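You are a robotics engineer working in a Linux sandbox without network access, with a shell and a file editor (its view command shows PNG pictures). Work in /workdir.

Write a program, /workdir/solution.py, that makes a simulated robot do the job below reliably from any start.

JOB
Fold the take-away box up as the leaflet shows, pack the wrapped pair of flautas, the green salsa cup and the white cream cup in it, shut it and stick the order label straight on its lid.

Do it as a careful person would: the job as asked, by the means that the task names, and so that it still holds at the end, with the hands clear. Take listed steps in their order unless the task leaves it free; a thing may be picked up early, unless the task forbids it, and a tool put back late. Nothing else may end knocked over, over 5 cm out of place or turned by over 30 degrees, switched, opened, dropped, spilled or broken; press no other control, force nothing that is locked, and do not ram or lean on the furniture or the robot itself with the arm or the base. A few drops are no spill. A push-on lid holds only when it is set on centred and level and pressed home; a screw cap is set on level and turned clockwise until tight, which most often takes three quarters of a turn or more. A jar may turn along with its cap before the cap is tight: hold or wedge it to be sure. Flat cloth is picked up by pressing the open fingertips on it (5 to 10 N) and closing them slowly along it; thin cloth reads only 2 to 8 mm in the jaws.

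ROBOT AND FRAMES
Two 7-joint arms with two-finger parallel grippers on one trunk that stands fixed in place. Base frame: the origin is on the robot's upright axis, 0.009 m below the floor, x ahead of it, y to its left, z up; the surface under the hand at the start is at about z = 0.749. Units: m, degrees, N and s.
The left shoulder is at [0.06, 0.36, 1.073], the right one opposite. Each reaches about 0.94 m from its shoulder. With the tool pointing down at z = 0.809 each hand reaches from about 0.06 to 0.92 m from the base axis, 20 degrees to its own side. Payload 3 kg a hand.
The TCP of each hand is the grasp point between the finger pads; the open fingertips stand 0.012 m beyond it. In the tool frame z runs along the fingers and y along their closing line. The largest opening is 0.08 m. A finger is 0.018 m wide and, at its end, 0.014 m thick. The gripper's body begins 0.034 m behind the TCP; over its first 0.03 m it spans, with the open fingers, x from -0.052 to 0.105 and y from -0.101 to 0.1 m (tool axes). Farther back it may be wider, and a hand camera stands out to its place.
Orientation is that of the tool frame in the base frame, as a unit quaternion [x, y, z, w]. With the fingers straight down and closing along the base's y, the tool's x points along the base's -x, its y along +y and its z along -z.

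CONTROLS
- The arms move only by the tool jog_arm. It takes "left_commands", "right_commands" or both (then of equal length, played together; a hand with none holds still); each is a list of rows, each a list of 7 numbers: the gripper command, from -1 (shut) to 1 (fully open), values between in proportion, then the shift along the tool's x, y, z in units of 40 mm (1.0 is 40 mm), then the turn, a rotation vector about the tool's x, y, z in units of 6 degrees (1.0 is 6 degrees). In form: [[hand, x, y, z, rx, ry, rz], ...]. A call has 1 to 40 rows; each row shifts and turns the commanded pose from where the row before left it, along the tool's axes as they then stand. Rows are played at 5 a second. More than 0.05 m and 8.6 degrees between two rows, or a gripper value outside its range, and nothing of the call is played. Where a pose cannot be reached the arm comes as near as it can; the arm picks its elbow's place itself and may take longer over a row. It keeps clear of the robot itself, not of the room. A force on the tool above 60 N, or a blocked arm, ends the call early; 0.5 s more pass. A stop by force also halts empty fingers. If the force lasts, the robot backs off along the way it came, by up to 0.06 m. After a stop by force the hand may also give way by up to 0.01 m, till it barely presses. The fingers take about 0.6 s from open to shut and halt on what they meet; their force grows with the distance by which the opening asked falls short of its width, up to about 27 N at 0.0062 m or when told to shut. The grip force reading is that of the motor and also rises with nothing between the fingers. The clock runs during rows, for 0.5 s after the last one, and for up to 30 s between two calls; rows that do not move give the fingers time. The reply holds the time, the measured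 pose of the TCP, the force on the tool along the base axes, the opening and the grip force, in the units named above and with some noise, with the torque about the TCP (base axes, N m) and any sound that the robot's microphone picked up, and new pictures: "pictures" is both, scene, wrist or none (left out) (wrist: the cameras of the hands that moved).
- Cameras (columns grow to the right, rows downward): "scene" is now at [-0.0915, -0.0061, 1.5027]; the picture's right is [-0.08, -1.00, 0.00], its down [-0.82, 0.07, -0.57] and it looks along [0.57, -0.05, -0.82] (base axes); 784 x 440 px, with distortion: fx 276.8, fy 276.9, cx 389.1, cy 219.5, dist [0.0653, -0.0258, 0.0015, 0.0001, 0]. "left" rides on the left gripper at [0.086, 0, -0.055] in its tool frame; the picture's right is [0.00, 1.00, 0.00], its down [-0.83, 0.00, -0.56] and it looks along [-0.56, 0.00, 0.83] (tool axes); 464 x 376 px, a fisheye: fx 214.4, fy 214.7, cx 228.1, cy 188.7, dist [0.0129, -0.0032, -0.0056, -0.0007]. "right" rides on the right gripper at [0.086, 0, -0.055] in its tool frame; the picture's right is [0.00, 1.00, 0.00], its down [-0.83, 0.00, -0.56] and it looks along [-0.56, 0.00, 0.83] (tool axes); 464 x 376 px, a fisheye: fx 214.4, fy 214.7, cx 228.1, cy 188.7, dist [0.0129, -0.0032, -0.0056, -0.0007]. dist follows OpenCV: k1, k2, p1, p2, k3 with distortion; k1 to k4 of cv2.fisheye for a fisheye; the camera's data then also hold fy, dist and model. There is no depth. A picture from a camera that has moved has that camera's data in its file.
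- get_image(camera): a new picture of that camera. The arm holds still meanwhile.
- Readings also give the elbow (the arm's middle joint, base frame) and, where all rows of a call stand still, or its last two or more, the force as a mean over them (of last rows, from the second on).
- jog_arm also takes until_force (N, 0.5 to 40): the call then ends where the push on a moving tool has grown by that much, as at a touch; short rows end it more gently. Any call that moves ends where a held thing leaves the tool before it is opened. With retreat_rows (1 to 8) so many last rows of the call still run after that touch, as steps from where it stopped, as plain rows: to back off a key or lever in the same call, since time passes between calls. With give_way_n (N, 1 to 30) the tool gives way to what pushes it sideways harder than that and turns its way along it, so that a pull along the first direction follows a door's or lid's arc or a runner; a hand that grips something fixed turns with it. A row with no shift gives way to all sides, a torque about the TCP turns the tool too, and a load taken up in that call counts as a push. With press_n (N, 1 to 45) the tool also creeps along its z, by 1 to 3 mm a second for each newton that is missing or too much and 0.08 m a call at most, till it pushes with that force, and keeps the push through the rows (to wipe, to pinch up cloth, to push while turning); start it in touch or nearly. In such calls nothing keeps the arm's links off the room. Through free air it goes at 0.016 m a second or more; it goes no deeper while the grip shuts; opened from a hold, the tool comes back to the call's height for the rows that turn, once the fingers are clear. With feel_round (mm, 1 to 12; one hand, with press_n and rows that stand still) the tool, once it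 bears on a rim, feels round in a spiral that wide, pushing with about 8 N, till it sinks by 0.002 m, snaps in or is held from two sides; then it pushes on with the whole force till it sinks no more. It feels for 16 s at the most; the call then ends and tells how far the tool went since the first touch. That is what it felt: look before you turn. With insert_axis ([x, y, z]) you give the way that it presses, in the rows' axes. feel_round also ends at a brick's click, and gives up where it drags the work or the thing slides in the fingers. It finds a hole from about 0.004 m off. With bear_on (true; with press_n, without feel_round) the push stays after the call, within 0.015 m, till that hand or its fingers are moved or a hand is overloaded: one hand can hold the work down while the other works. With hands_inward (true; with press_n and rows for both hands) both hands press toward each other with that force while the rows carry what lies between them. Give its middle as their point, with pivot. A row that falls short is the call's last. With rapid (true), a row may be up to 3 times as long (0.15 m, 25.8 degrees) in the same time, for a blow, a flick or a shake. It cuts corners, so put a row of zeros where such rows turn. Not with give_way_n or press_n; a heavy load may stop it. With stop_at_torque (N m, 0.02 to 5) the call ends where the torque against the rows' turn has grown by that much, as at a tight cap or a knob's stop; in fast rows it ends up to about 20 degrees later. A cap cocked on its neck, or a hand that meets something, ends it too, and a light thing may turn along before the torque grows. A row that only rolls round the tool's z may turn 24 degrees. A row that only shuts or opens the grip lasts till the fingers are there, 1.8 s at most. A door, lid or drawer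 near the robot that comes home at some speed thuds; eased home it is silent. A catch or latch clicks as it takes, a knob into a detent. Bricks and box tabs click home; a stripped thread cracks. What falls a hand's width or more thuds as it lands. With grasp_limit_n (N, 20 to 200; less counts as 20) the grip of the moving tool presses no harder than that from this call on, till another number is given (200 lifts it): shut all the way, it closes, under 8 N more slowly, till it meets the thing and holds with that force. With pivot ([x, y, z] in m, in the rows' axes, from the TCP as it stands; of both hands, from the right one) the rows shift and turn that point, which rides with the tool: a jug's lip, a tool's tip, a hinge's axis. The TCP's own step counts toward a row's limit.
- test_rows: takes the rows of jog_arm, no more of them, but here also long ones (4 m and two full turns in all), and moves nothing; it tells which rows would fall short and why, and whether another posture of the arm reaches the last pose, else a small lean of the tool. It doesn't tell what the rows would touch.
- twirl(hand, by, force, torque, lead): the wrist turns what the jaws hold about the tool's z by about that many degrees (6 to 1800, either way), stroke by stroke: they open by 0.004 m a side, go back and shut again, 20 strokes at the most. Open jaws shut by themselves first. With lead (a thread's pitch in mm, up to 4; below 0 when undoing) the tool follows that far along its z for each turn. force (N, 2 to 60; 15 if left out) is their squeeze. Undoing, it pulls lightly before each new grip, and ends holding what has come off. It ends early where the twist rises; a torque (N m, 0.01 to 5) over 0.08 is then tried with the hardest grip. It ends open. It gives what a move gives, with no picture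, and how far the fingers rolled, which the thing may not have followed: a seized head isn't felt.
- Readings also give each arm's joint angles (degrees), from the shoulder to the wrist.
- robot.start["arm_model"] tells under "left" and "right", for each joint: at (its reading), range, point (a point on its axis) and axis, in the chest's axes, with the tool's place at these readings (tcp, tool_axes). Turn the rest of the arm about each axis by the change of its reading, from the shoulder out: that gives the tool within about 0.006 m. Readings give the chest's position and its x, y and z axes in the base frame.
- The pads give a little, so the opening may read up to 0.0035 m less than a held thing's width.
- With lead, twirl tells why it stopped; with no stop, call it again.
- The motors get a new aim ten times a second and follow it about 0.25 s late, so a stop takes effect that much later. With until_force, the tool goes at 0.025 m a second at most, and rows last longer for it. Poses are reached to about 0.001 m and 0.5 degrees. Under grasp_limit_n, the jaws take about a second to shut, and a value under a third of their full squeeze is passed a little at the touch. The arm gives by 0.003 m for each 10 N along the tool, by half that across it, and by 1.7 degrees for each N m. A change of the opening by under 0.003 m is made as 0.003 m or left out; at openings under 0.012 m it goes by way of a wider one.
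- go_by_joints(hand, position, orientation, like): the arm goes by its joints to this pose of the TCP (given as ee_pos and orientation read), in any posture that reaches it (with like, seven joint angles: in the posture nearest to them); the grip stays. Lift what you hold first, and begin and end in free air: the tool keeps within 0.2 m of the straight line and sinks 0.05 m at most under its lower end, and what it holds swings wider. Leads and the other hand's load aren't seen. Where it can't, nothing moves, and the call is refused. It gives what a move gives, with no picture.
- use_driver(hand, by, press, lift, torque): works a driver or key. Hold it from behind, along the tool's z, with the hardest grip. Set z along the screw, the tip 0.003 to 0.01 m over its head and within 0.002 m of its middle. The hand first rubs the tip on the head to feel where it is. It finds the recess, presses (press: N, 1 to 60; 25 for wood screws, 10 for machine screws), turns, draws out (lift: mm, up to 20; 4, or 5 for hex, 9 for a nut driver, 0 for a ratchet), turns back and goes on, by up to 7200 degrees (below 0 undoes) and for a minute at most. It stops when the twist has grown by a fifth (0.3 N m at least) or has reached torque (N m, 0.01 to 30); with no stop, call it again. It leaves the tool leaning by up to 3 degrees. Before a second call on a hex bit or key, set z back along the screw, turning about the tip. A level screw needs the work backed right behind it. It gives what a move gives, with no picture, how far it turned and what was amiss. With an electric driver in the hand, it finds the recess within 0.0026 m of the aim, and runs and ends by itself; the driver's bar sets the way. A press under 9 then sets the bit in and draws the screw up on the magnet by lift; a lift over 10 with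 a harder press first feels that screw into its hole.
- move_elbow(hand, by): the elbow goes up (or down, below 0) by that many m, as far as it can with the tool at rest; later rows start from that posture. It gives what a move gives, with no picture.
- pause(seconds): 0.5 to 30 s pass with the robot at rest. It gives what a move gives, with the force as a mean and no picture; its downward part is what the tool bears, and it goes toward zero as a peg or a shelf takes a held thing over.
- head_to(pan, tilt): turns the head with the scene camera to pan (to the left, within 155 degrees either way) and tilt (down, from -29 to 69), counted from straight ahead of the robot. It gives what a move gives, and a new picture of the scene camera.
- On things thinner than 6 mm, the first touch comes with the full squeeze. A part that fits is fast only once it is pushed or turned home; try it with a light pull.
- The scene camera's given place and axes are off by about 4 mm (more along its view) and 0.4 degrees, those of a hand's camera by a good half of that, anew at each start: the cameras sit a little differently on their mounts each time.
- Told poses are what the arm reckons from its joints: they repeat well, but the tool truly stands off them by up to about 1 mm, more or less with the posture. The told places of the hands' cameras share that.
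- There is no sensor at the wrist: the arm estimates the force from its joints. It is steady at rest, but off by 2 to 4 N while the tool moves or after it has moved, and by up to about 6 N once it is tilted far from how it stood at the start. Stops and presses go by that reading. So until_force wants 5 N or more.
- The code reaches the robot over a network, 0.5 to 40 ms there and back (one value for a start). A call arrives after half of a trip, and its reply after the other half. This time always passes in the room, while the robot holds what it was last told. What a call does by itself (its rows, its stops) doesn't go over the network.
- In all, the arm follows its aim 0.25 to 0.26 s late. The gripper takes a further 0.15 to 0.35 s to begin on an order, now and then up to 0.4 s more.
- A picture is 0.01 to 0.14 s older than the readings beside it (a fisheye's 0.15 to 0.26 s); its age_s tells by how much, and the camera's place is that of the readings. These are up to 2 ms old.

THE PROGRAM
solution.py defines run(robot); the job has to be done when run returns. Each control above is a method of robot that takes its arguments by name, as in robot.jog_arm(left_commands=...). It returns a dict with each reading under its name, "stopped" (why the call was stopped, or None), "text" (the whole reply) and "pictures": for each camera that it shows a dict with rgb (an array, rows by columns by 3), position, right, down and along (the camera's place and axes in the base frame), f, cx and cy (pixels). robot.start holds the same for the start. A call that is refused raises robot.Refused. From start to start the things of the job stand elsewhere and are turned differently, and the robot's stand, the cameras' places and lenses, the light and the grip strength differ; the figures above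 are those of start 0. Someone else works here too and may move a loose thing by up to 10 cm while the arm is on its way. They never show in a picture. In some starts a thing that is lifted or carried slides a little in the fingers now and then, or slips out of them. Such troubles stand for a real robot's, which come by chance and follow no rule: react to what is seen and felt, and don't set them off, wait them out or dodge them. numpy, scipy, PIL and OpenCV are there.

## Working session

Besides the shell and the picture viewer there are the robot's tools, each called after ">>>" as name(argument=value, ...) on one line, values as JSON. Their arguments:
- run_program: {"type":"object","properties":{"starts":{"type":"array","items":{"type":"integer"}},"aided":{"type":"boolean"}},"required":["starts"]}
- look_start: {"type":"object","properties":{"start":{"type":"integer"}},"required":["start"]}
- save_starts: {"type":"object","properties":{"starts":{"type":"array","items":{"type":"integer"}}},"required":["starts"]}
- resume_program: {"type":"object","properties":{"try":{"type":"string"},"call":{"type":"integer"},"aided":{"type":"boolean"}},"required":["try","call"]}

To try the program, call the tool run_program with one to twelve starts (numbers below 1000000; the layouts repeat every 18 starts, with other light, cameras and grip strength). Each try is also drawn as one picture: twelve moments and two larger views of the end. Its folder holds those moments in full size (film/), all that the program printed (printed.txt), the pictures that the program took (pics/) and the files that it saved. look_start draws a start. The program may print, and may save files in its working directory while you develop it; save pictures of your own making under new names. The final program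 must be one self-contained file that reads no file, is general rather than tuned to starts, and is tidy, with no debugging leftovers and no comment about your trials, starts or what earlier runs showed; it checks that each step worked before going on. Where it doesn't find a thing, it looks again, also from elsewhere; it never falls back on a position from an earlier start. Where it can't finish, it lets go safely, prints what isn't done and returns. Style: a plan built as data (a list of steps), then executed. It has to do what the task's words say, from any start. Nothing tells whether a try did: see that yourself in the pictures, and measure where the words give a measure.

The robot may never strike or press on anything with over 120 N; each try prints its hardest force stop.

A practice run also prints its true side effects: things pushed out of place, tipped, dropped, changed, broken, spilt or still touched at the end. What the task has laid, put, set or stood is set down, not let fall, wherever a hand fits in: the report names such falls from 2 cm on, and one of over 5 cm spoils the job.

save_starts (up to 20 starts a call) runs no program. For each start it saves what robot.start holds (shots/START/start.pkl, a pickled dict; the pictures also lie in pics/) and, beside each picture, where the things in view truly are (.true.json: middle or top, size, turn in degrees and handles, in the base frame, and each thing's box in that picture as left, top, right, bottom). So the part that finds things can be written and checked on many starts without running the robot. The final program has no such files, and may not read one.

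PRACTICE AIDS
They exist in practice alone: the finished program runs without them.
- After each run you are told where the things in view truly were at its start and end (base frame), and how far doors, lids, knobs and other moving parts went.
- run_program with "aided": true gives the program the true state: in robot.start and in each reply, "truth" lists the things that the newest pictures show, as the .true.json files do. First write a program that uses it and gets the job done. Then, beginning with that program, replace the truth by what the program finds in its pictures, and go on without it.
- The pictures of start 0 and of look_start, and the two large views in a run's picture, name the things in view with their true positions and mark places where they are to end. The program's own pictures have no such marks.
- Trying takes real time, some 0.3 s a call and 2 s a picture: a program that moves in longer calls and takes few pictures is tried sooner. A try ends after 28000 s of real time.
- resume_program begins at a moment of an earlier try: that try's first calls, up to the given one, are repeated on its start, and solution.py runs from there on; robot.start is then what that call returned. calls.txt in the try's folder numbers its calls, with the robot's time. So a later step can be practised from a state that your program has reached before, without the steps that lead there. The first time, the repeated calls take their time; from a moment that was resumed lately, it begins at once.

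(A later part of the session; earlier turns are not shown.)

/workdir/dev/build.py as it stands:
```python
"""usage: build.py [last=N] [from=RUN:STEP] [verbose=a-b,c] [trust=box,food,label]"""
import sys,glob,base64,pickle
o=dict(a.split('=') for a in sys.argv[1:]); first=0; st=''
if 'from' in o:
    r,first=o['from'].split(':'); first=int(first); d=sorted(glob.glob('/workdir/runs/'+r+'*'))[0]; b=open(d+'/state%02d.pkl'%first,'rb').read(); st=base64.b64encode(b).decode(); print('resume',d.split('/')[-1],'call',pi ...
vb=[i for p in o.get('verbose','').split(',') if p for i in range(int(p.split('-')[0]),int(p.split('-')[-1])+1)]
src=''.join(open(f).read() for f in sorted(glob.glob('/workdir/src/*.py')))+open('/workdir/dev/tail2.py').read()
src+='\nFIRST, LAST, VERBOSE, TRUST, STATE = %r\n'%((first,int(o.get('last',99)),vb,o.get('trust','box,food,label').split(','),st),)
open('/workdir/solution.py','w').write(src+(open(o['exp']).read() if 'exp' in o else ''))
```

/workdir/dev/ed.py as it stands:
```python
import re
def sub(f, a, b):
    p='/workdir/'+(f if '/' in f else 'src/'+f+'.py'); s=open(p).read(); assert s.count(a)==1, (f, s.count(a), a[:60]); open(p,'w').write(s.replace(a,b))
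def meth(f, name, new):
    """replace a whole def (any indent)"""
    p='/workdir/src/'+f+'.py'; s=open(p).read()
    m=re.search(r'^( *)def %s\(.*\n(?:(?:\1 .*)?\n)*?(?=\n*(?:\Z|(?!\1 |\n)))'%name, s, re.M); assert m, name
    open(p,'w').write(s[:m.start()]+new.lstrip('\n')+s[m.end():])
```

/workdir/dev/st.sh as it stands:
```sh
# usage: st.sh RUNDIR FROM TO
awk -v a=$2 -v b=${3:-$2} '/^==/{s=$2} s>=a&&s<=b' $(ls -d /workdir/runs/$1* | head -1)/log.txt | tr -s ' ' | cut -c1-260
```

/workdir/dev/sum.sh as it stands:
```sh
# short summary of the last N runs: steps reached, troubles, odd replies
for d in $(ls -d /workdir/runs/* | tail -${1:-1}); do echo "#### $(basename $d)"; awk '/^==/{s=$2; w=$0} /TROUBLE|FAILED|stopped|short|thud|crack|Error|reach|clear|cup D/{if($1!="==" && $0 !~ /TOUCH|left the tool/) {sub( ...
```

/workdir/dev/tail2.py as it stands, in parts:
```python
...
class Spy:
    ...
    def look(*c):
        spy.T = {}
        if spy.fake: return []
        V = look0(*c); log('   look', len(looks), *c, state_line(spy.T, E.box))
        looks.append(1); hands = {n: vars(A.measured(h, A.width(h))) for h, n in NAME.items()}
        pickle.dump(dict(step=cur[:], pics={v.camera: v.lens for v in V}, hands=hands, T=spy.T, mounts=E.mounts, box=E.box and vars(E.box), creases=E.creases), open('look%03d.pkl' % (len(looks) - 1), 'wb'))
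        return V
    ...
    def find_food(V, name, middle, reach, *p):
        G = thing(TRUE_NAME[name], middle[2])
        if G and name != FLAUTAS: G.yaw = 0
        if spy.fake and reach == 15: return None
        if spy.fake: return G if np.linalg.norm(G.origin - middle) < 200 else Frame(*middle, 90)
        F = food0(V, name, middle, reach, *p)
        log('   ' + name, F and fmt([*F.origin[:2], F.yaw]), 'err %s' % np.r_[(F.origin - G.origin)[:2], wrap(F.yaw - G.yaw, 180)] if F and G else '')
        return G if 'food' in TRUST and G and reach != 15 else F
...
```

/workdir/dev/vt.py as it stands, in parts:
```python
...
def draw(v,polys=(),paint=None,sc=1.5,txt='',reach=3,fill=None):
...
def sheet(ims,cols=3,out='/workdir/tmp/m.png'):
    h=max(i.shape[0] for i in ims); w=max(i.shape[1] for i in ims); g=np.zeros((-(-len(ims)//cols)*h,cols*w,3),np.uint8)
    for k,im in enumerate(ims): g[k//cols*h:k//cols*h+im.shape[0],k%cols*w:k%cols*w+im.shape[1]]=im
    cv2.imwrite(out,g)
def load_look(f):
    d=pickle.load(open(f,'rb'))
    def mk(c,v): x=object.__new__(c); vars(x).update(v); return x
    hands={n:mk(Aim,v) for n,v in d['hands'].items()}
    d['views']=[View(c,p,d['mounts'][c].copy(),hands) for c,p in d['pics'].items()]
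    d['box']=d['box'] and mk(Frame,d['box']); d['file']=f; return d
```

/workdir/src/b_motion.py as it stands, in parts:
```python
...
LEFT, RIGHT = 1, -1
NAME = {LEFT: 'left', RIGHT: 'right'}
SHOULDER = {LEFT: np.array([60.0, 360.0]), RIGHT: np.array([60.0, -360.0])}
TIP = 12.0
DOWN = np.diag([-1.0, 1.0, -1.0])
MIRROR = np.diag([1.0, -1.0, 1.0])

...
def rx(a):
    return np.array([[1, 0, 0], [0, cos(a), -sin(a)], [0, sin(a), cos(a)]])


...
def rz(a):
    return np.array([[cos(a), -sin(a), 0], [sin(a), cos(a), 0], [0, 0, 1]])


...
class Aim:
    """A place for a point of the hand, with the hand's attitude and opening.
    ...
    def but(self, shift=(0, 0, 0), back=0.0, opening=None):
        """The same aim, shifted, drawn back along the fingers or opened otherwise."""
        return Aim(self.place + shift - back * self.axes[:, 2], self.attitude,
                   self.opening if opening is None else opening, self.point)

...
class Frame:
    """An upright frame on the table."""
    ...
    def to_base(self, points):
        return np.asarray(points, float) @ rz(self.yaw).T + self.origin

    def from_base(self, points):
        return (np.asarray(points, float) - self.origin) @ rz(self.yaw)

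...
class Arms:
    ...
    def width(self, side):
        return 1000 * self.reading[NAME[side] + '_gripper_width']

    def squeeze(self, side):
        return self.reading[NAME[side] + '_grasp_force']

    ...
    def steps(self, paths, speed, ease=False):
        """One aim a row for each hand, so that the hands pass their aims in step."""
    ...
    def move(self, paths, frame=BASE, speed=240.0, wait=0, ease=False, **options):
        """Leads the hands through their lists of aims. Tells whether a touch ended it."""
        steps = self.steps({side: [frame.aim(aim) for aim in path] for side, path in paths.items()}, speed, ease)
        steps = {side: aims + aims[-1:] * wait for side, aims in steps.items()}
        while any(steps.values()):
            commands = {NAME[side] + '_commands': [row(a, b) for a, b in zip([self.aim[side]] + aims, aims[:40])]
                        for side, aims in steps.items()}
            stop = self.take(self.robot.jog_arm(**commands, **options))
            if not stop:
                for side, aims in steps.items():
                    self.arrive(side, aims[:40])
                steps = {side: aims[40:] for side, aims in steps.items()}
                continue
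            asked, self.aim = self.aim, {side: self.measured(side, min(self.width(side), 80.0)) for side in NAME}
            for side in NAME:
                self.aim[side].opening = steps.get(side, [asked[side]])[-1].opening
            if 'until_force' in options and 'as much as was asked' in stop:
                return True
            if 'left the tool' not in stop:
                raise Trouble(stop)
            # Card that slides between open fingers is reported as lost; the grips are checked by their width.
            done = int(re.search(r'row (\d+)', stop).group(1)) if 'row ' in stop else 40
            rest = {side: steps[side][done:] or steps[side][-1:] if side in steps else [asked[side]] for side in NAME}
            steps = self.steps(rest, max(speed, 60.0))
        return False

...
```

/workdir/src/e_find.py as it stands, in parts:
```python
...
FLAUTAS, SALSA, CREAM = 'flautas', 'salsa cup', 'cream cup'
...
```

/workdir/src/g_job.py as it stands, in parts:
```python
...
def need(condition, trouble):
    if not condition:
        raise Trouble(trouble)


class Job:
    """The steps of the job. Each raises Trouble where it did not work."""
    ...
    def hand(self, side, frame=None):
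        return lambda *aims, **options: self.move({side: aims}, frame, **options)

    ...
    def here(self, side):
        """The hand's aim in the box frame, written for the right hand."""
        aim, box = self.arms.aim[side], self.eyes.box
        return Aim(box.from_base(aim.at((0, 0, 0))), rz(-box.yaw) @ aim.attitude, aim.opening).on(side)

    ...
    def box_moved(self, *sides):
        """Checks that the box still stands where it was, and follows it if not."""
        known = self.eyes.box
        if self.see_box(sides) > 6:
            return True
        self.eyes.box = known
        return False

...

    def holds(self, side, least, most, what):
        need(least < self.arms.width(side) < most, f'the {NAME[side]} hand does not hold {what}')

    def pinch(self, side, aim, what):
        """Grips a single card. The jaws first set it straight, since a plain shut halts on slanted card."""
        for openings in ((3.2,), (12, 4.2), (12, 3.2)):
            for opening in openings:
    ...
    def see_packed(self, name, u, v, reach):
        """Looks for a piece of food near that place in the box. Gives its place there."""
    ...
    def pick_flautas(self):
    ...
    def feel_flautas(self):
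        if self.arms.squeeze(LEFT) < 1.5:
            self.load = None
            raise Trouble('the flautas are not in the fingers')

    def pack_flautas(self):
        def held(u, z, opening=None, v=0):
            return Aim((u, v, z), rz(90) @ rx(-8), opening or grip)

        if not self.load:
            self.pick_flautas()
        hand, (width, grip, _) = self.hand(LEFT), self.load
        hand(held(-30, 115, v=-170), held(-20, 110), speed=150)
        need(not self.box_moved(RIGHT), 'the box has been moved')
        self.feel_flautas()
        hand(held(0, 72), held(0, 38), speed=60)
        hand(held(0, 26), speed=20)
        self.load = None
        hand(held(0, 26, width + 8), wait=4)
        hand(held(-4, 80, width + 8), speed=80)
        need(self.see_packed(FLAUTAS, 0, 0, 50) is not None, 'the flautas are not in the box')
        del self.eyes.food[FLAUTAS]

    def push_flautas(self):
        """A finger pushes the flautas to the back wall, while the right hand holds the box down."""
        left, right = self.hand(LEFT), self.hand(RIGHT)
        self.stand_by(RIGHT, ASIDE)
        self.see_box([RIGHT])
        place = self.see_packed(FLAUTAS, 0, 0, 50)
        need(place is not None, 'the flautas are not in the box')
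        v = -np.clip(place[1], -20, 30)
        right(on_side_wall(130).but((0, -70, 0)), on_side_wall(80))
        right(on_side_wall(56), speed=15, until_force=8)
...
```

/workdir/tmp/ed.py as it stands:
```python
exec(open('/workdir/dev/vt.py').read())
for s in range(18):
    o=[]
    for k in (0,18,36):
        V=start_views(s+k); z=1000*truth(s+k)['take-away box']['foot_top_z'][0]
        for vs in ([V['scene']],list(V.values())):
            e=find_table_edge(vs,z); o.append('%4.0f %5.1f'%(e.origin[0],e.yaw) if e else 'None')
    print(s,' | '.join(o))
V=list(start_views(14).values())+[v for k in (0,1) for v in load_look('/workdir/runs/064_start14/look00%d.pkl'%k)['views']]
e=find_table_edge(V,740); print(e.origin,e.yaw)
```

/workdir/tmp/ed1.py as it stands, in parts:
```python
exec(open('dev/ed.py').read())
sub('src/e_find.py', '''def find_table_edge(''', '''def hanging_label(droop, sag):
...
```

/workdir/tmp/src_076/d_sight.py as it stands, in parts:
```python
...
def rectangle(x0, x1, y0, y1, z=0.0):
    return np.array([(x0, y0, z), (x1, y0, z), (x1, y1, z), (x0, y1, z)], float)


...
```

```bash
cd /workdir && cat $(ls -d runs/* | tail -1)/log.txt | tr -s ' ' | cut -c1-220 | head -40; sh dev/st.sh 085_start5 21 | cut -c1-150
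```

```text
== 11 probe @117
 199.3 [-28 17 41 159 40 6 -28] [0 -0 1] 54.8 [ 414.3 -273.4 783.6] [0.2199, -0.383, 1.3569] [39 -1 2 147 50 24 -3] [0.12, 0.308, 1.39]
 t199 R[-30 -105 27] w9.2 g55 
 200.6 [-28 17 41 159 40 6 -28] [-0 1 1] 55.3 [ 414.2 -273.7 783.3] [0.2199, -0.383, 1.3569] [36 14 5 142 62 18 -18] [0.1829, 0.2619, 1.3591]
 t201 L[-9 237 74] w46.0 
 201.7 [-27 17 40 159 40 6 -28] [1 1 0] 55.2 [ 413.9 -274.3 783.7] [0.219, -0.3821, 1.3569] [35 16 7 140 66 18 -21] [0.189, 0.2561, 1.355]
 t202 L[-5 165 112] d[-3 53 -42] w46.0 stopped in row 4 (right hand): the force on the tool passed its limit at 60 N (the readings are from after the stop); the commanded pose is now the measured one 
t: 201.7
left_ee_pos: [0.4353, 0.0359, 0.8357]
left_orientation: [0.001, 0.978, -0.21, 0.0]
left_force: [1.4, -0.2, -0.7]
left_moment: [0.17, 0.08, -0.11]
left_gripper_width: 0.046
left_grasp_force: 0.1
left_joint angles: [35.4, 15.8, 7.1, 140.3, 65.8, 17.5, -20.6]
left_elbow: [0.189, 0.2561, 1.355]
right_ee_pos: [0.4139, -0.2743, 0.7837]
right_orientation: [0.001, 0.992, 0.13, 0.002]
right_force: [1.2, 1.0, 0.0]
right_moment: [-0.15, 0.3, -0.14]
right_gripper_width: 0.0092
right_grasp_force: 55.2
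right_joint angles: [-27.4, 16.9, 40.4, 159.3, 39.8, 5.9, -28.1]
right_elbow: [0.219, -0.3821, 1.3569]
left joints allow a turn about the tool's z of: [290.0, -140.0]
chest position: [0.0001, -0.0003, 1.0729]
chest axes: [[1.0, -0.0001, -0.0001], [0.0001, 1.0, 0.0003], [0.0001, -0.0003, 1.0]]
head pan, tilt: [-12.2, 55.3]
stops so far: 1, the hardest at 60 N
stopped in row 4 (right hand): the force on the tool passed its limit at 60 N (the readings are from after the stop); the commanded pose is now the measured one
TROUBLE stopped in row 4 (right hand): the force on the tool passed its limit at 60 N (the readings are from after the stop); the commanded pose is now the measured one
 202.7 [-28 17 41 159 40 6 -28] [-1 1 0] 54.7 [ 413.6 -273.8 783.6] [0.2199, -0.3831, 1.357] [36 16 7 140 66 18 -20] [0.189, 0.2561, 1.355]
 look 0 left right box[-0 -5 27] y-0 t15 LFE=78 RIW=95 RWT=85
GAVE UP
== 21 fold the left wing @168
 t287 L[88 160 106] w0.0 
 t288 L[86 127 106] d[2 28 -0] w0.0 stopped in row 2 (right hand): the force on the tool passed its limit at 60 N (the readings are from after the sto
TROUBLE stopped in row 2 (right hand): the force on the tool passed its limit at 60 N (the readings are from after the stop); the commanded pose is no
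 look 16 left right box[-2 1 1] y0 t0 BW=92 LWT=93 RIW=92 RLW=81 RWT=88
GAVE UP
```

```bash
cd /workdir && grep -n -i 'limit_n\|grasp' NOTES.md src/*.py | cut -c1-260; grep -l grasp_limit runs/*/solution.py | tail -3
```

```text
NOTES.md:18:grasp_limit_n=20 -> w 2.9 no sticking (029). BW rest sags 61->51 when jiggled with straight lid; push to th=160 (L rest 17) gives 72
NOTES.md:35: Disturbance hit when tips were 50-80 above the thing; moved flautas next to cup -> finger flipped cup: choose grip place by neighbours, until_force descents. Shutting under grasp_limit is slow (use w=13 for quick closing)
src/b_motion.py:157:        return self.reading[NAME[side] + '_grasp_force']
runs/074_start13/solution.py
runs/074_start3/solution.py
runs/075_start3/solution.py
```

```bash
cd /workdir; python - <<'EOF'
exec(open('dev/ed.py').read())
sub('b_motion','''        steps = {side: aims + aims[-1:] * wait for side, aims in steps.items()}
''','''        steps = {side: aims + aims[-1:] * wait for side, aims in steps.items()}
        if all(aims[0].opening for aims in steps.values()):
            options['grasp_limit_n'] = NO_LIMIT
''')
sub('b_motion','TIP = 12.0\n','TIP = 12.0\nHOLDING_FORCE, NO_LIMIT = 35, 200\n')
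meth('g_job','holds','''    def holds(self, side, least, most, what):
        """Checks a grip by its width, and limits its force till the hand opens again."""
        need(least < self.arms.width(side) < most, f'the {NAME[side]} hand does not hold {what}')
        if self.arms.squeeze(side) > HOLDING_FORCE + 3:
            self.hand(side)(self.here(side), grasp_limit_n=HOLDING_FORCE)
''')
meth('g_job','pack_flautas','''    def pack_flautas(self):
        """Lays the flautas midway between the side walls, since the lid's wings have to pass their ends."""
        def held(z, opening, u=0, v=0):
            return Aim((u, -v, z), rz(90) @ rx(-8), opening)

        if not self.load:
            self.pick_flautas()
        hand, (width, grip, _) = self.hand(LEFT), self.load
        hand(held(115, grip, -30, 170), held(110, grip, -20), speed=150)
        need(not self.box_moved(RIGHT), 'the box has been moved')
        self.feel_flautas()
        hand(held(72, grip), held(38, grip), speed=60)
        for tries_left in (2, 1, 0):
            hand(held(29, grip), held(26, grip), speed=20)
            self.load = None
            hand(held(26, width + 8), wait=4)
            hand(held(80, width + 8, -4), speed=80)
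            place = self.see_packed(FLAUTAS, 0, 0, 50)
            need(place is not None, 'the flautas are not in the box')
            if abs(place[1]) < 6 or not tries_left:
                break
            hand(held(80, width + 12, *place[:2]), held(40, width + 12, *place[:2]), speed=80)
            hand(held(26, width + 12, *place[:2]), speed=20, until_force=6)
            hand(held(26, grip, *place[:2]), wait=4)
            hand(held(29, grip, *place[:2]))
        del self.eyes.food[FLAUTAS]
''')
EOF
cat > tmp/x1.py <<'EOF'
reach0 = Job.reach_round
def reach_round(self, name, width, height):
    if name == FLAUTAS:
        f = self.eyes.food[name]; self.eyes.food[name] = Frame(*f.to_base((12, 0, 0)), f.yaw)
    return reach0(self, name, width, height)
Job.reach_round = reach_round
EOF
python dev/build.py trust= exp=tmp/x1.py
```

```text
(no output)
```

>>> run_program(starts=[5,1], aided=true)

```text
start 5: the program ran to its end; ended at 682 s after 455 calls; force stops 0; side effects: none; picture: runs/093_start5/film.png
truly, at the start (base frame, m): take-away box middle [0.393, -0.104, 0.746], turned -121.0 degrees; wrapped pair of flautas middle [0.416, 0.273, 0.766], turned 8.0 degrees; take-away box inside top [0.396, -0.106, 0.748], turned -121.0 degrees; green salsa cup middle [0.389, 0.175, 0.766], turned 8.0 degrees; white cream cup middle [0.469, 0.186, 0.766], turned 8.0 degrees; order label middle [0.417, -0.53, 0.82], turned -77.0 degrees; take-away box right lid wing middle [0.495, -0.294, 0.746], turned to 0.0 degrees (shut 90.0, open 0.0); take-away box tuck flap middle [0.626, -0.244, 0.746], turned to -0.0 degrees (shut 90.0, open 0.0); take-away box lid middle [0.551, -0.199, 0.746], turned to -0.0 degrees (shut 90.0, open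 0.0); label feeder middle [0.443, -0.524, 0.782], turned -77.0 degrees; take-away box right back ear middle [0.408, -0.256, 0.746], turned to 0.0 degrees (shut 90.0, open 0.0); take-away box left inner wall middle [0.495, 0.067, 0.746], turned to 0.0 degrees (shut 90.0, open 0.0); striped tortilla cloth middle [0.602, 0.394, 0.763], its own corners [[0.71, 0.364, 0.749], [0.654, 0.441, 0.752], [0.556, 0.364, 0.752], [0.64, 0.392, 0.767]], 19% lying open; pink prep board middle [0.423, 0.22, 0.749], turned 8.0 degrees; take-away box left wall top middle [0.477, 0.037, 0.746], turned to 0.0 degrees (shut 90.0, open 0.0); take-away box back wall middle [0.473, -0.152, 0.746], turned to -0.0 degrees (shut 90.0, open 0.0)
truly, at the end (base frame, m): order label middle [0.442, -0.056, 0.809], turned -90.0 degrees; take-away box right wall top middle [0.438, -0.116, 0.809], turned to 89.7 degrees (shut 90.0, open 0.0); take-away box lid middle [0.439, -0.021, 0.807], turned to 91.5 degrees (shut 90.0, open 0.0); take-away box left wall top middle [0.438, 0.074, 0.809], turned to 93.0 degrees (shut 90.0, open 0.0); take-away box back wall middle [0.499, -0.021, 0.778], turned to 90.7 degrees (shut 90.0, open 0.0); take-away box right outer wall middle [0.438, -0.12, 0.778], turned to 89.6 degrees (shut 90.0, open 0.0); take-away box right lid wing middle [0.439, -0.108, 0.784], turned to 89.1 degrees (shut 90.0, open 0.0); take-away box right inner wall middle [0.438, -0.112, 0.778], turned to 89.7 degrees (shut 90.0, open 0.0); take-away box left inner wall middle [0.438, 0.07, 0.778], turned to 86.3 degrees (shut 90.0, open 0.0); take-away box left outer wall middle [0.438, 0.078, 0.778], turned to 89.6 degrees (shut 90.0, open 0.0); take-away box tuck flap middle [0.38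, -0.021, 0.777], turned to 88.1 degrees (shut 90.0, open 0.0); take-away box front wall middle [0.376, -0.021, 0.778], turned to 89.4 degrees (shut 90.0, open 0.0); pink prep board middle [0.423, 0.22, 0.749], turned 8.0 degrees; label feeder middle [0.443, -0.524, 0.782], turned -76.0 degrees; box leaflet middle [0.874, -0.152, 0.877], turned -81.0 degrees; striped tortilla cloth middle [0.602, 0.394, 0.763], its own corners [[0.71, 0.364, 0.749], [0.654, 0.441, 0.752], [0.556, 0.364, 0.752], [0.64, 0.392, 0.767]], 19% lying open
truly, parts that move: take-away box right lid wing turns from 90 (shut) to 0 (open) degrees: 0 at the start, -1.4 to 145.8 on the way, 89.1 at the end; take-away box tuck flap turns from 90 (shut) to 0 (open) degrees: -0 at the start, -0 to 124.3 on the way, 88.1 at the end; take-away box lid turns from 90 (shut) to 0 (open) degrees: -0 at the start, -98.2 to 91.5 on the way, 91.5 at the end; take-away box right back ear turns from 90 (shut) to 0 (open) degrees: 0 at the start, 0 to 129.1 on the way, 89.5 at the end; take-away box left inner wall turns from 90 (shut) to 0 (open) degrees: 0 at the start, 0 to 110.8 on the way, 86.3 at the end; take-away box left wall top turns from 90 (shut) to 0 (open) degrees: 0 at the start, 0 to 99.2 on the way, 93 at the end; take-away box back wall turns from 90 (shut) to 0 (open) degrees: -0 at the start, -0 to 134 on the way, 90.7 at the end; take-away box left front ear turns from 90 (shut) to 0 (open) degrees: -0 at the start, -0 to 142.1 on the way, 89.5 at the end

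start 1: the program ran to its end; ended at 563 s after 372 calls; force stops 0; side effects: order box lid is still touched; picture: runs/093_start1/film.png
truly, at the start (base frame, m): take-away box middle [0.5, -0.256, 0.743], turned -62.0 degrees; wrapped pair of flautas middle [0.57, 0.17, 0.762], turned -91.0 degrees; take-away box inside top [0.504, -0.255, 0.744], turned -62.0 degrees; green salsa cup middle [0.477, 0.214, 0.762], turned -91.0 degrees; white cream cup middle [0.475, 0.13, 0.762], turned -91.0 degrees; order label middle [0.431, -0.565, 0.817], turned -98.0 degrees; pink prep board middle [0.516, 0.171, 0.745], turned -91.0 degrees; take-away box front wall middle [0.418, -0.3, 0.743], turned to 0.0 degrees (shut 90.0, open 0.0); take-away box right front ear middle [0.476, -0.407, 0.743], turned to -0.0 degrees (shut 90.0, open 0.0); take-away box left lid wing middle [0.613, -0.073, 0.743], turned to 0.0 degrees (shut 90.0, open 0.0); take-away box right outer wall middle [0.561, -0.372, 0.743], turned to 0.0 degrees (shut 90.0, open 0.0); label feeder middle [0.456, -0.568, 0.779], turned -98.0 degrees; take-away box left front ear middle [0.362, -0.191, 0.743], turned to -0.0 degrees (shut 90.0, open 0.0); take-away box left back ear middle [0.525, -0.105, 0.743], turned to 0.0 degrees (shut 90.0, open 0.0); take-away box right wall top middle [0.577, -0.402, 0.743], turned to 0.0 degrees (shut 90.0, open 0.0); take-away box left inner wall middle [0.408, -0.08, 0.743], turned to 0.0 degrees (shut 90.0, open 0.0)
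truly, at the end (base frame, m): take-away box middle [0.441, -0.052, 0.743], turned -90.0 degrees; wrapped pair of flautas middle [0.476, -0.041, 0.757], turned -90.0 degrees; green salsa cup middle [0.42, -0.109, 0.757], turned -26.0 degrees; white cream cup middle [0.418, -0.02, 0.757], turned -59.0 degrees; order label middle [0.431, -0.565, 0.817], turned -98.0 degrees; take-away box lid middle [0.458, -0.052, 0.847], turned to 45.8 degrees (shut 90.0, open 0.0); take-away box tuck flap middle [0.389, -0.052, 0.875], turned to 70.0 degrees (shut 90.0, open 0.0); take-away box left lid wing middle [0.441, 0.036, 0.83], turned to 88.0 degrees (shut 90.0, open 0.0); take-away box right lid wing middle [0.441, -0.14, 0.83], turned to 87.9 degrees (shut 90.0, open 0.0); take-away box left wall top middle [0.441, 0.043, 0.806], turned to 90.3 degrees (shut 90.0, open 0.0); take-away box front wall middle [0.38, -0.052, 0.774], turned to 89.3 degrees (shut 90.0, open 0.0); take-away box back wall middle [0.502, -0.052, 0.775], turned to 91.2 degrees (shut 90.0, open 0.0); take-away box right wall top middle [0.442, -0.147, 0.806], turned to 89.9 degrees (shut 90.0, open 0.0); take-away box left inner wall middle [0.441, 0.04, 0.775], turned to 89.0 degrees (shut 90.0, open 0.0); take-away box left outer wall middle [0.441, 0.047, 0.775], turned to 89.6 degrees (shut 90.0, open 0.0); take-away box right inner wall middle [0.442, -0.143, 0.775], turned to 89.4 degrees (shut 90.0, open 0.0)
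truly, parts that move: take-away box front wall turns from 90 (shut) to 0 (open) degrees: 0 at the start, -14.1 to 89.7 on the way, 89.3 at the end; take-away box right front ear turns from 90 (shut) to 0 (open) degrees: -0 at the start, -0 to 140.7 on the way, 89.5 at the end; take-away box left lid wing turns from 90 (shut) to 0 (open) degrees: 0 at the start, -4.4 to 145.8 on the way, 88 at the end; take-away box right outer wall turns from 90 (shut) to 0 (open) degrees: 0 at the start, -0.2 to 91 on the way, 89.6 at the end; take-away box left front ear turns from 90 (shut) to 0 (open) degrees: -0 at the start, -0 to 139.1 on the way, 89.5 at the end; take-away box left back ear turns from 90 (shut) to 0 (open) degrees: 0 at the start, -0.1 to 138 on the way, 89.5 at the end; take-away box right wall top turns from 90 (shut) to 0 (open) degrees: 0 at the start, 0 to 99.2 on the way, 89.9 at the end; take-away box left inner wall turns from 90 (shut) to 0 (open) degrees: 0 at the start, 0 to 109.3 on the way, 89 at the end
Trying to shut the lid: the lid does not go down
```

```bash
cd /workdir && sh dev/sum.sh 2; sh dev/st.sh 093_start5 25 | tail -22 | sed 's/box.*flaut/flaut/'; grep -o ' g[0-9]*' runs/093_start5/log.txt | sort | uniq -c | sort -k2 | tr -s '\n ' ' '
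```

```text
#### 093_start1
27: cup D 53.7 54.0 2
28: cup D 53.7 54.0 2
32:TROUBLE the lid does not go down
== 32 shut the lid @355
#### 093_start5
27: cup D 53.3 53.0 2
28: cup D 53.0 53.0 2
END box[-1 1 1] y0 t0 BW=91 L=92 LIW=86 LWT=93 flaut[34 13 16] y0 t0 salsa[-22 -54 16] y-62 t0 cream[-26 34 16] y-52 t0 label[4 -34 64] y0 t2
 look 22 left flaut[2 13 16] y0 t0
 flautas [444 -88 -89] err [-0.1 -0.4 -1. ]
 t383 L[1 13 40] w62.1 
 t384 L[1 13 26] w62.1 
 t386 L[1 13 26] w46.0 
 t386 L[1 13 29] w46.0 
 t388 L[0 0 26] w46.0 
 t390 L[0 0 26] w58.0 
 t391 L[-4 0 80] w58.0 
 t392 L[-10 0 115] w80.0 
 look 23 left flaut[3 13 16] y0 t0
 flautas [446 -89 -88] err [ 0.9 -1.4 0. ]
 t395 L[3 12 40] w62.1 
 t397 L[3 12 26] w62.1 stopped in row 4 (left hand): TOUCH 
 t398 L[3 12 26] w46.0 
 t399 L[3 12 29] w46.0 
 t400 L[0 0 26] w46.0 
 t402 L[0 0 26] w58.0 
 t404 L[-4 0 80] w58.0 
 t405 L[-10 0 115] w80.0 
 look 24 left flaut[4 13 16] y0 t0
 flautas [447 -88 -89] err [ 0.9 -0.4 -1. ]
 6 g 1 g14 1 g15 1 g2 1 g22 1 g23 1 g28 1 g3 8 g33 11 g34 1 g38 1 g4 1 g41 1 g45 1 g5 4 g55 1 g8 4 g9 
```

```bash
cd /workdir; python - <<'EOF'
exec(open('dev/ed.py').read())
meth('g_job','pack_flautas','''    def pack_flautas(self):
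        """Lays the flautas midway between the side walls, since the lid's wings have to pass their ends."""
        def held(u, v, z):
            return Aim((u, v, z), rz(90) @ rx(-8), grip)

        if not self.load:
            self.pick_flautas()
        eyes, hand, (width, grip, _) = self.eyes, self.hand(LEFT), self.load
        hand(held(-30, -170, 115), held(-20, 0, 110), speed=150)
        need(not self.box_moved(RIGHT), 'the box has been moved')
        self.feel_flautas()
        seen = eyes.find_food(eyes.look('left'), FLAUTAS, eyes.box.to_base((-20, 0, 101)), 30)
        slip = eyes.box.from_base(seen.origin)[1] if seen else 0
        hand(held(0, slip, 72), held(0, slip, 38), speed=60)
        hand(held(0, slip, 26), speed=20)
        self.load = None
        hand(held(0, slip, 26).but(opening=width + 8), wait=4)
        hand(held(-4, slip, 80).but(opening=width + 8), speed=80)
        need(self.see_packed(FLAUTAS, 0, 0, 50) is not None, 'the flautas are not in the box')
        del eyes.food[FLAUTAS]
''')
EOF
python dev/build.py trust= exp=tmp/x1.py from=093_start1:25 last=33
```

```text
resume 093_start1 call 209
```

>>> resume_program(try="093_start1", call=209, aided=true)

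```text
start 1: the program ran to its end; ended at 546 s after 147 calls; force stops 0; side effects: none; picture: runs/094_start1/film.png
truly, at the start (base frame, m): take-away box middle [0.5, -0.256, 0.743], turned -62.0 degrees; wrapped pair of flautas middle [0.57, 0.17, 0.762], turned -91.0 degrees; take-away box inside top [0.504, -0.255, 0.744], turned -62.0 degrees; green salsa cup middle [0.477, 0.214, 0.762], turned -91.0 degrees; white cream cup middle [0.475, 0.13, 0.762], turned -91.0 degrees; order label middle [0.431, -0.565, 0.817], turned -98.0 degrees; pink prep board middle [0.516, 0.171, 0.745], turned -91.0 degrees; take-away box front wall middle [0.418, -0.3, 0.743], turned to 0.0 degrees (shut 90.0, open 0.0); take-away box right front ear middle [0.476, -0.407, 0.743], turned to -0.0 degrees (shut 90.0, open 0.0); take-away box left lid wing middle [0.613, -0.073, 0.743], turned to 0.0 degrees (shut 90.0, open 0.0); take-away box right outer wall middle [0.561, -0.372, 0.743], turned to 0.0 degrees (shut 90.0, open 0.0); label feeder middle [0.456, -0.568, 0.779], turned -98.0 degrees; take-away box left front ear middle [0.362, -0.191, 0.743], turned to -0.0 degrees (shut 90.0, open 0.0); take-away box left back ear middle [0.525, -0.105, 0.743], turned to 0.0 degrees (shut 90.0, open 0.0); take-away box right wall top middle [0.577, -0.402, 0.743], turned to 0.0 degrees (shut 90.0, open 0.0); take-away box left inner wall middle [0.408, -0.08, 0.743], turned to 0.0 degrees (shut 90.0, open 0.0)
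truly, at the end (base frame, m): order label middle [0.431, -0.565, 0.817], turned -98.0 degrees; take-away box right wall top middle [0.446, -0.147, 0.806], turned to 90.0 degrees (shut 90.0, open 0.0); take-away box lid middle [0.447, -0.052, 0.804], turned to 91.0 degrees (shut 90.0, open 0.0); take-away box left wall top middle [0.447, 0.043, 0.806], turned to 90.5 degrees (shut 90.0, open 0.0); take-away box back wall middle [0.507, -0.052, 0.775], turned to 91.2 degrees (shut 90.0, open 0.0); take-away box right outer wall middle [0.446, -0.15, 0.775], turned to 89.6 degrees (shut 90.0, open 0.0); take-away box right lid wing middle [0.446, -0.139, 0.78], turned to 89.1 degrees (shut 90.0, open 0.0); take-away box right inner wall middle [0.446, -0.143, 0.775], turned to 89.3 degrees (shut 90.0, open 0.0); take-away box left inner wall middle [0.447, 0.04, 0.775], turned to 88.9 degrees (shut 90.0, open 0.0); take-away box left outer wall middle [0.447, 0.047, 0.775], turned to 89.6 degrees (shut 90.0, open 0.0); take-away box front wall middle [0.385, -0.051, 0.774], turned to 89.2 degrees (shut 90.0, open 0.0); pink prep board middle [0.516, 0.171, 0.745], turned -91.0 degrees; label feeder middle [0.456, -0.568, 0.779], turned -98.0 degrees
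truly, parts that move: take-away box front wall turns from 90 (shut) to 0 (open) degrees: 0 at the start, -14.1 to 89.6 on the way, 89.2 at the end; take-away box right front ear turns from 90 (shut) to 0 (open) degrees: -0 at the start, -0 to 140.7 on the way, 89.5 at the end; take-away box left lid wing turns from 90 (shut) to 0 (open) degrees: 0 at the start, -4.4 to 145.8 on the way, 89.1 at the end; take-away box right outer wall turns from 90 (shut) to 0 (open) degrees: 0 at the start, -0.2 to 91 on the way, 89.6 at the end; take-away box left front ear turns from 90 (shut) to 0 (open) degrees: -0 at the start, -0 to 139.1 on the way, 89.5 at the end; take-away box left back ear turns from 90 (shut) to 0 (open) degrees: 0 at the start, -0.1 to 138 on the way, 89.6 at the end; take-away box right wall top turns from 90 (shut) to 0 (open) degrees: 0 at the start, 0 to 99.2 on the way, 90 at the end; take-away box left inner wall turns from 90 (shut) to 0 (open) degrees: 0 at the start, 0 to 109.3 on the way, 88.9 at the end
```

```bash
cd /workdir && sh dev/sum.sh 1; sh dev/st.sh 094 25 | tail -14 | sed 's/box.*flaut/flaut/'; sh dev/st.sh 094 32 | tail -7; python - <<'EOF'
exec(open('dev/vt.py').read())
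for f in sorted(glob.glob('runs/094*/look00*.pkl')):
    d=load_look(f)
    if d['views'][0].camera=='left' and 44<d['hands']['left']['opening']<50:
        t=d['T']['wrapped pair of flautas']; F=Frame(*1000*np.array(t['centre']),t['yaw']); print(t['size'])
        sheet([draw(d['views'][0],[F.to_base(rectangle(-66,66,-25,25))],'no',sc=1.3),draw(d['views'][0],fill='orange',sc=1.3)],2)
EOF
```

```text
#### 094_start1
27: cup D 54.2 54.0 2
28: cup D 54.0 54.0 2
END box[1 1 1] y0 t0 BW=91 L=91 TF=69 flaut[35 4 15] y0 t0 salsa[-23 -54 15] y45 t0 cream[-24 36 15] y29 t0
 t367 L[0 0 8] w47.6 g7 
 t368 L[0 0 100] w47.6 g6 
 t371 L[-20 0 110] w47.6 g6 
 look 3 right flaut[-20 12 114] y-0 t8
 box [450 -134 1] moved 2 err [ 0.9 -0.3 0.8] 
 look 4 left flaut[-20 12 114] y-0 t8
 flautas [430 -126 -91] err [ 2.4 -2.9 -1. ]
 t376 L[0 -9 38] w47.6 g7 
 t377 L[0 -9 26] w47.6 g6 
 t379 L[0 -9 26] w57.5 
 t380 L[-4 -9 80] w57.5 
 t382 L[-10 0 115] w79.6 
 look 5 left flaut[-0 3 15] y-0 t0
 flautas [448 -130 -90] err [0.4 2.2 0. ]
 by joints right [-1 -13 10 159 46 39 -28] None
 t532 L[35 10 106] d[1 0 3] w74.1 F[-1 -1 6] 
 t534 L[27 10 92] w69.0 
 t535 L[20 10 81] d[2 0 3] w69.7 g5 F[1 2 6] 
 t536 L[18 10 77] d[3 -0 2] w79.9 
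 t539 L[12 10 65] d[3 -0 4] w79.6 F[1 2 10] 
 t540 L[12 10 105] w79.6 
[0.132, 0.05, 0.026]
```

View /workdir/tmp/m.png

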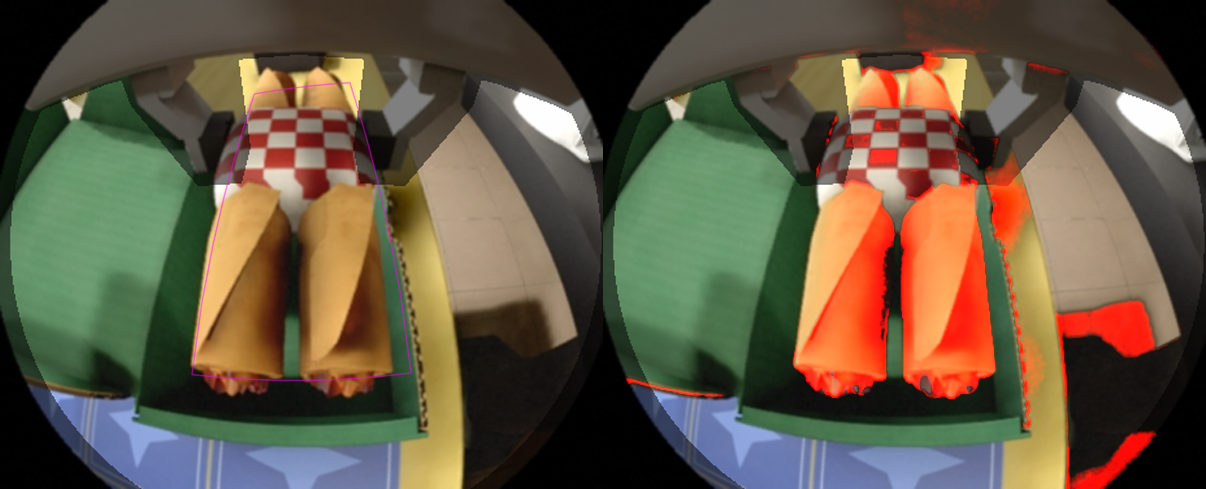

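```bash
cd /workdir; python dev/build.py trust=; rm -rf tmp/src_094; cp -r src tmp/src_094; du -sh runs; df -h . | tail -1
```

```text
2.8G	runs
/dev/vda        252G  4.4G   77G   6% /
```

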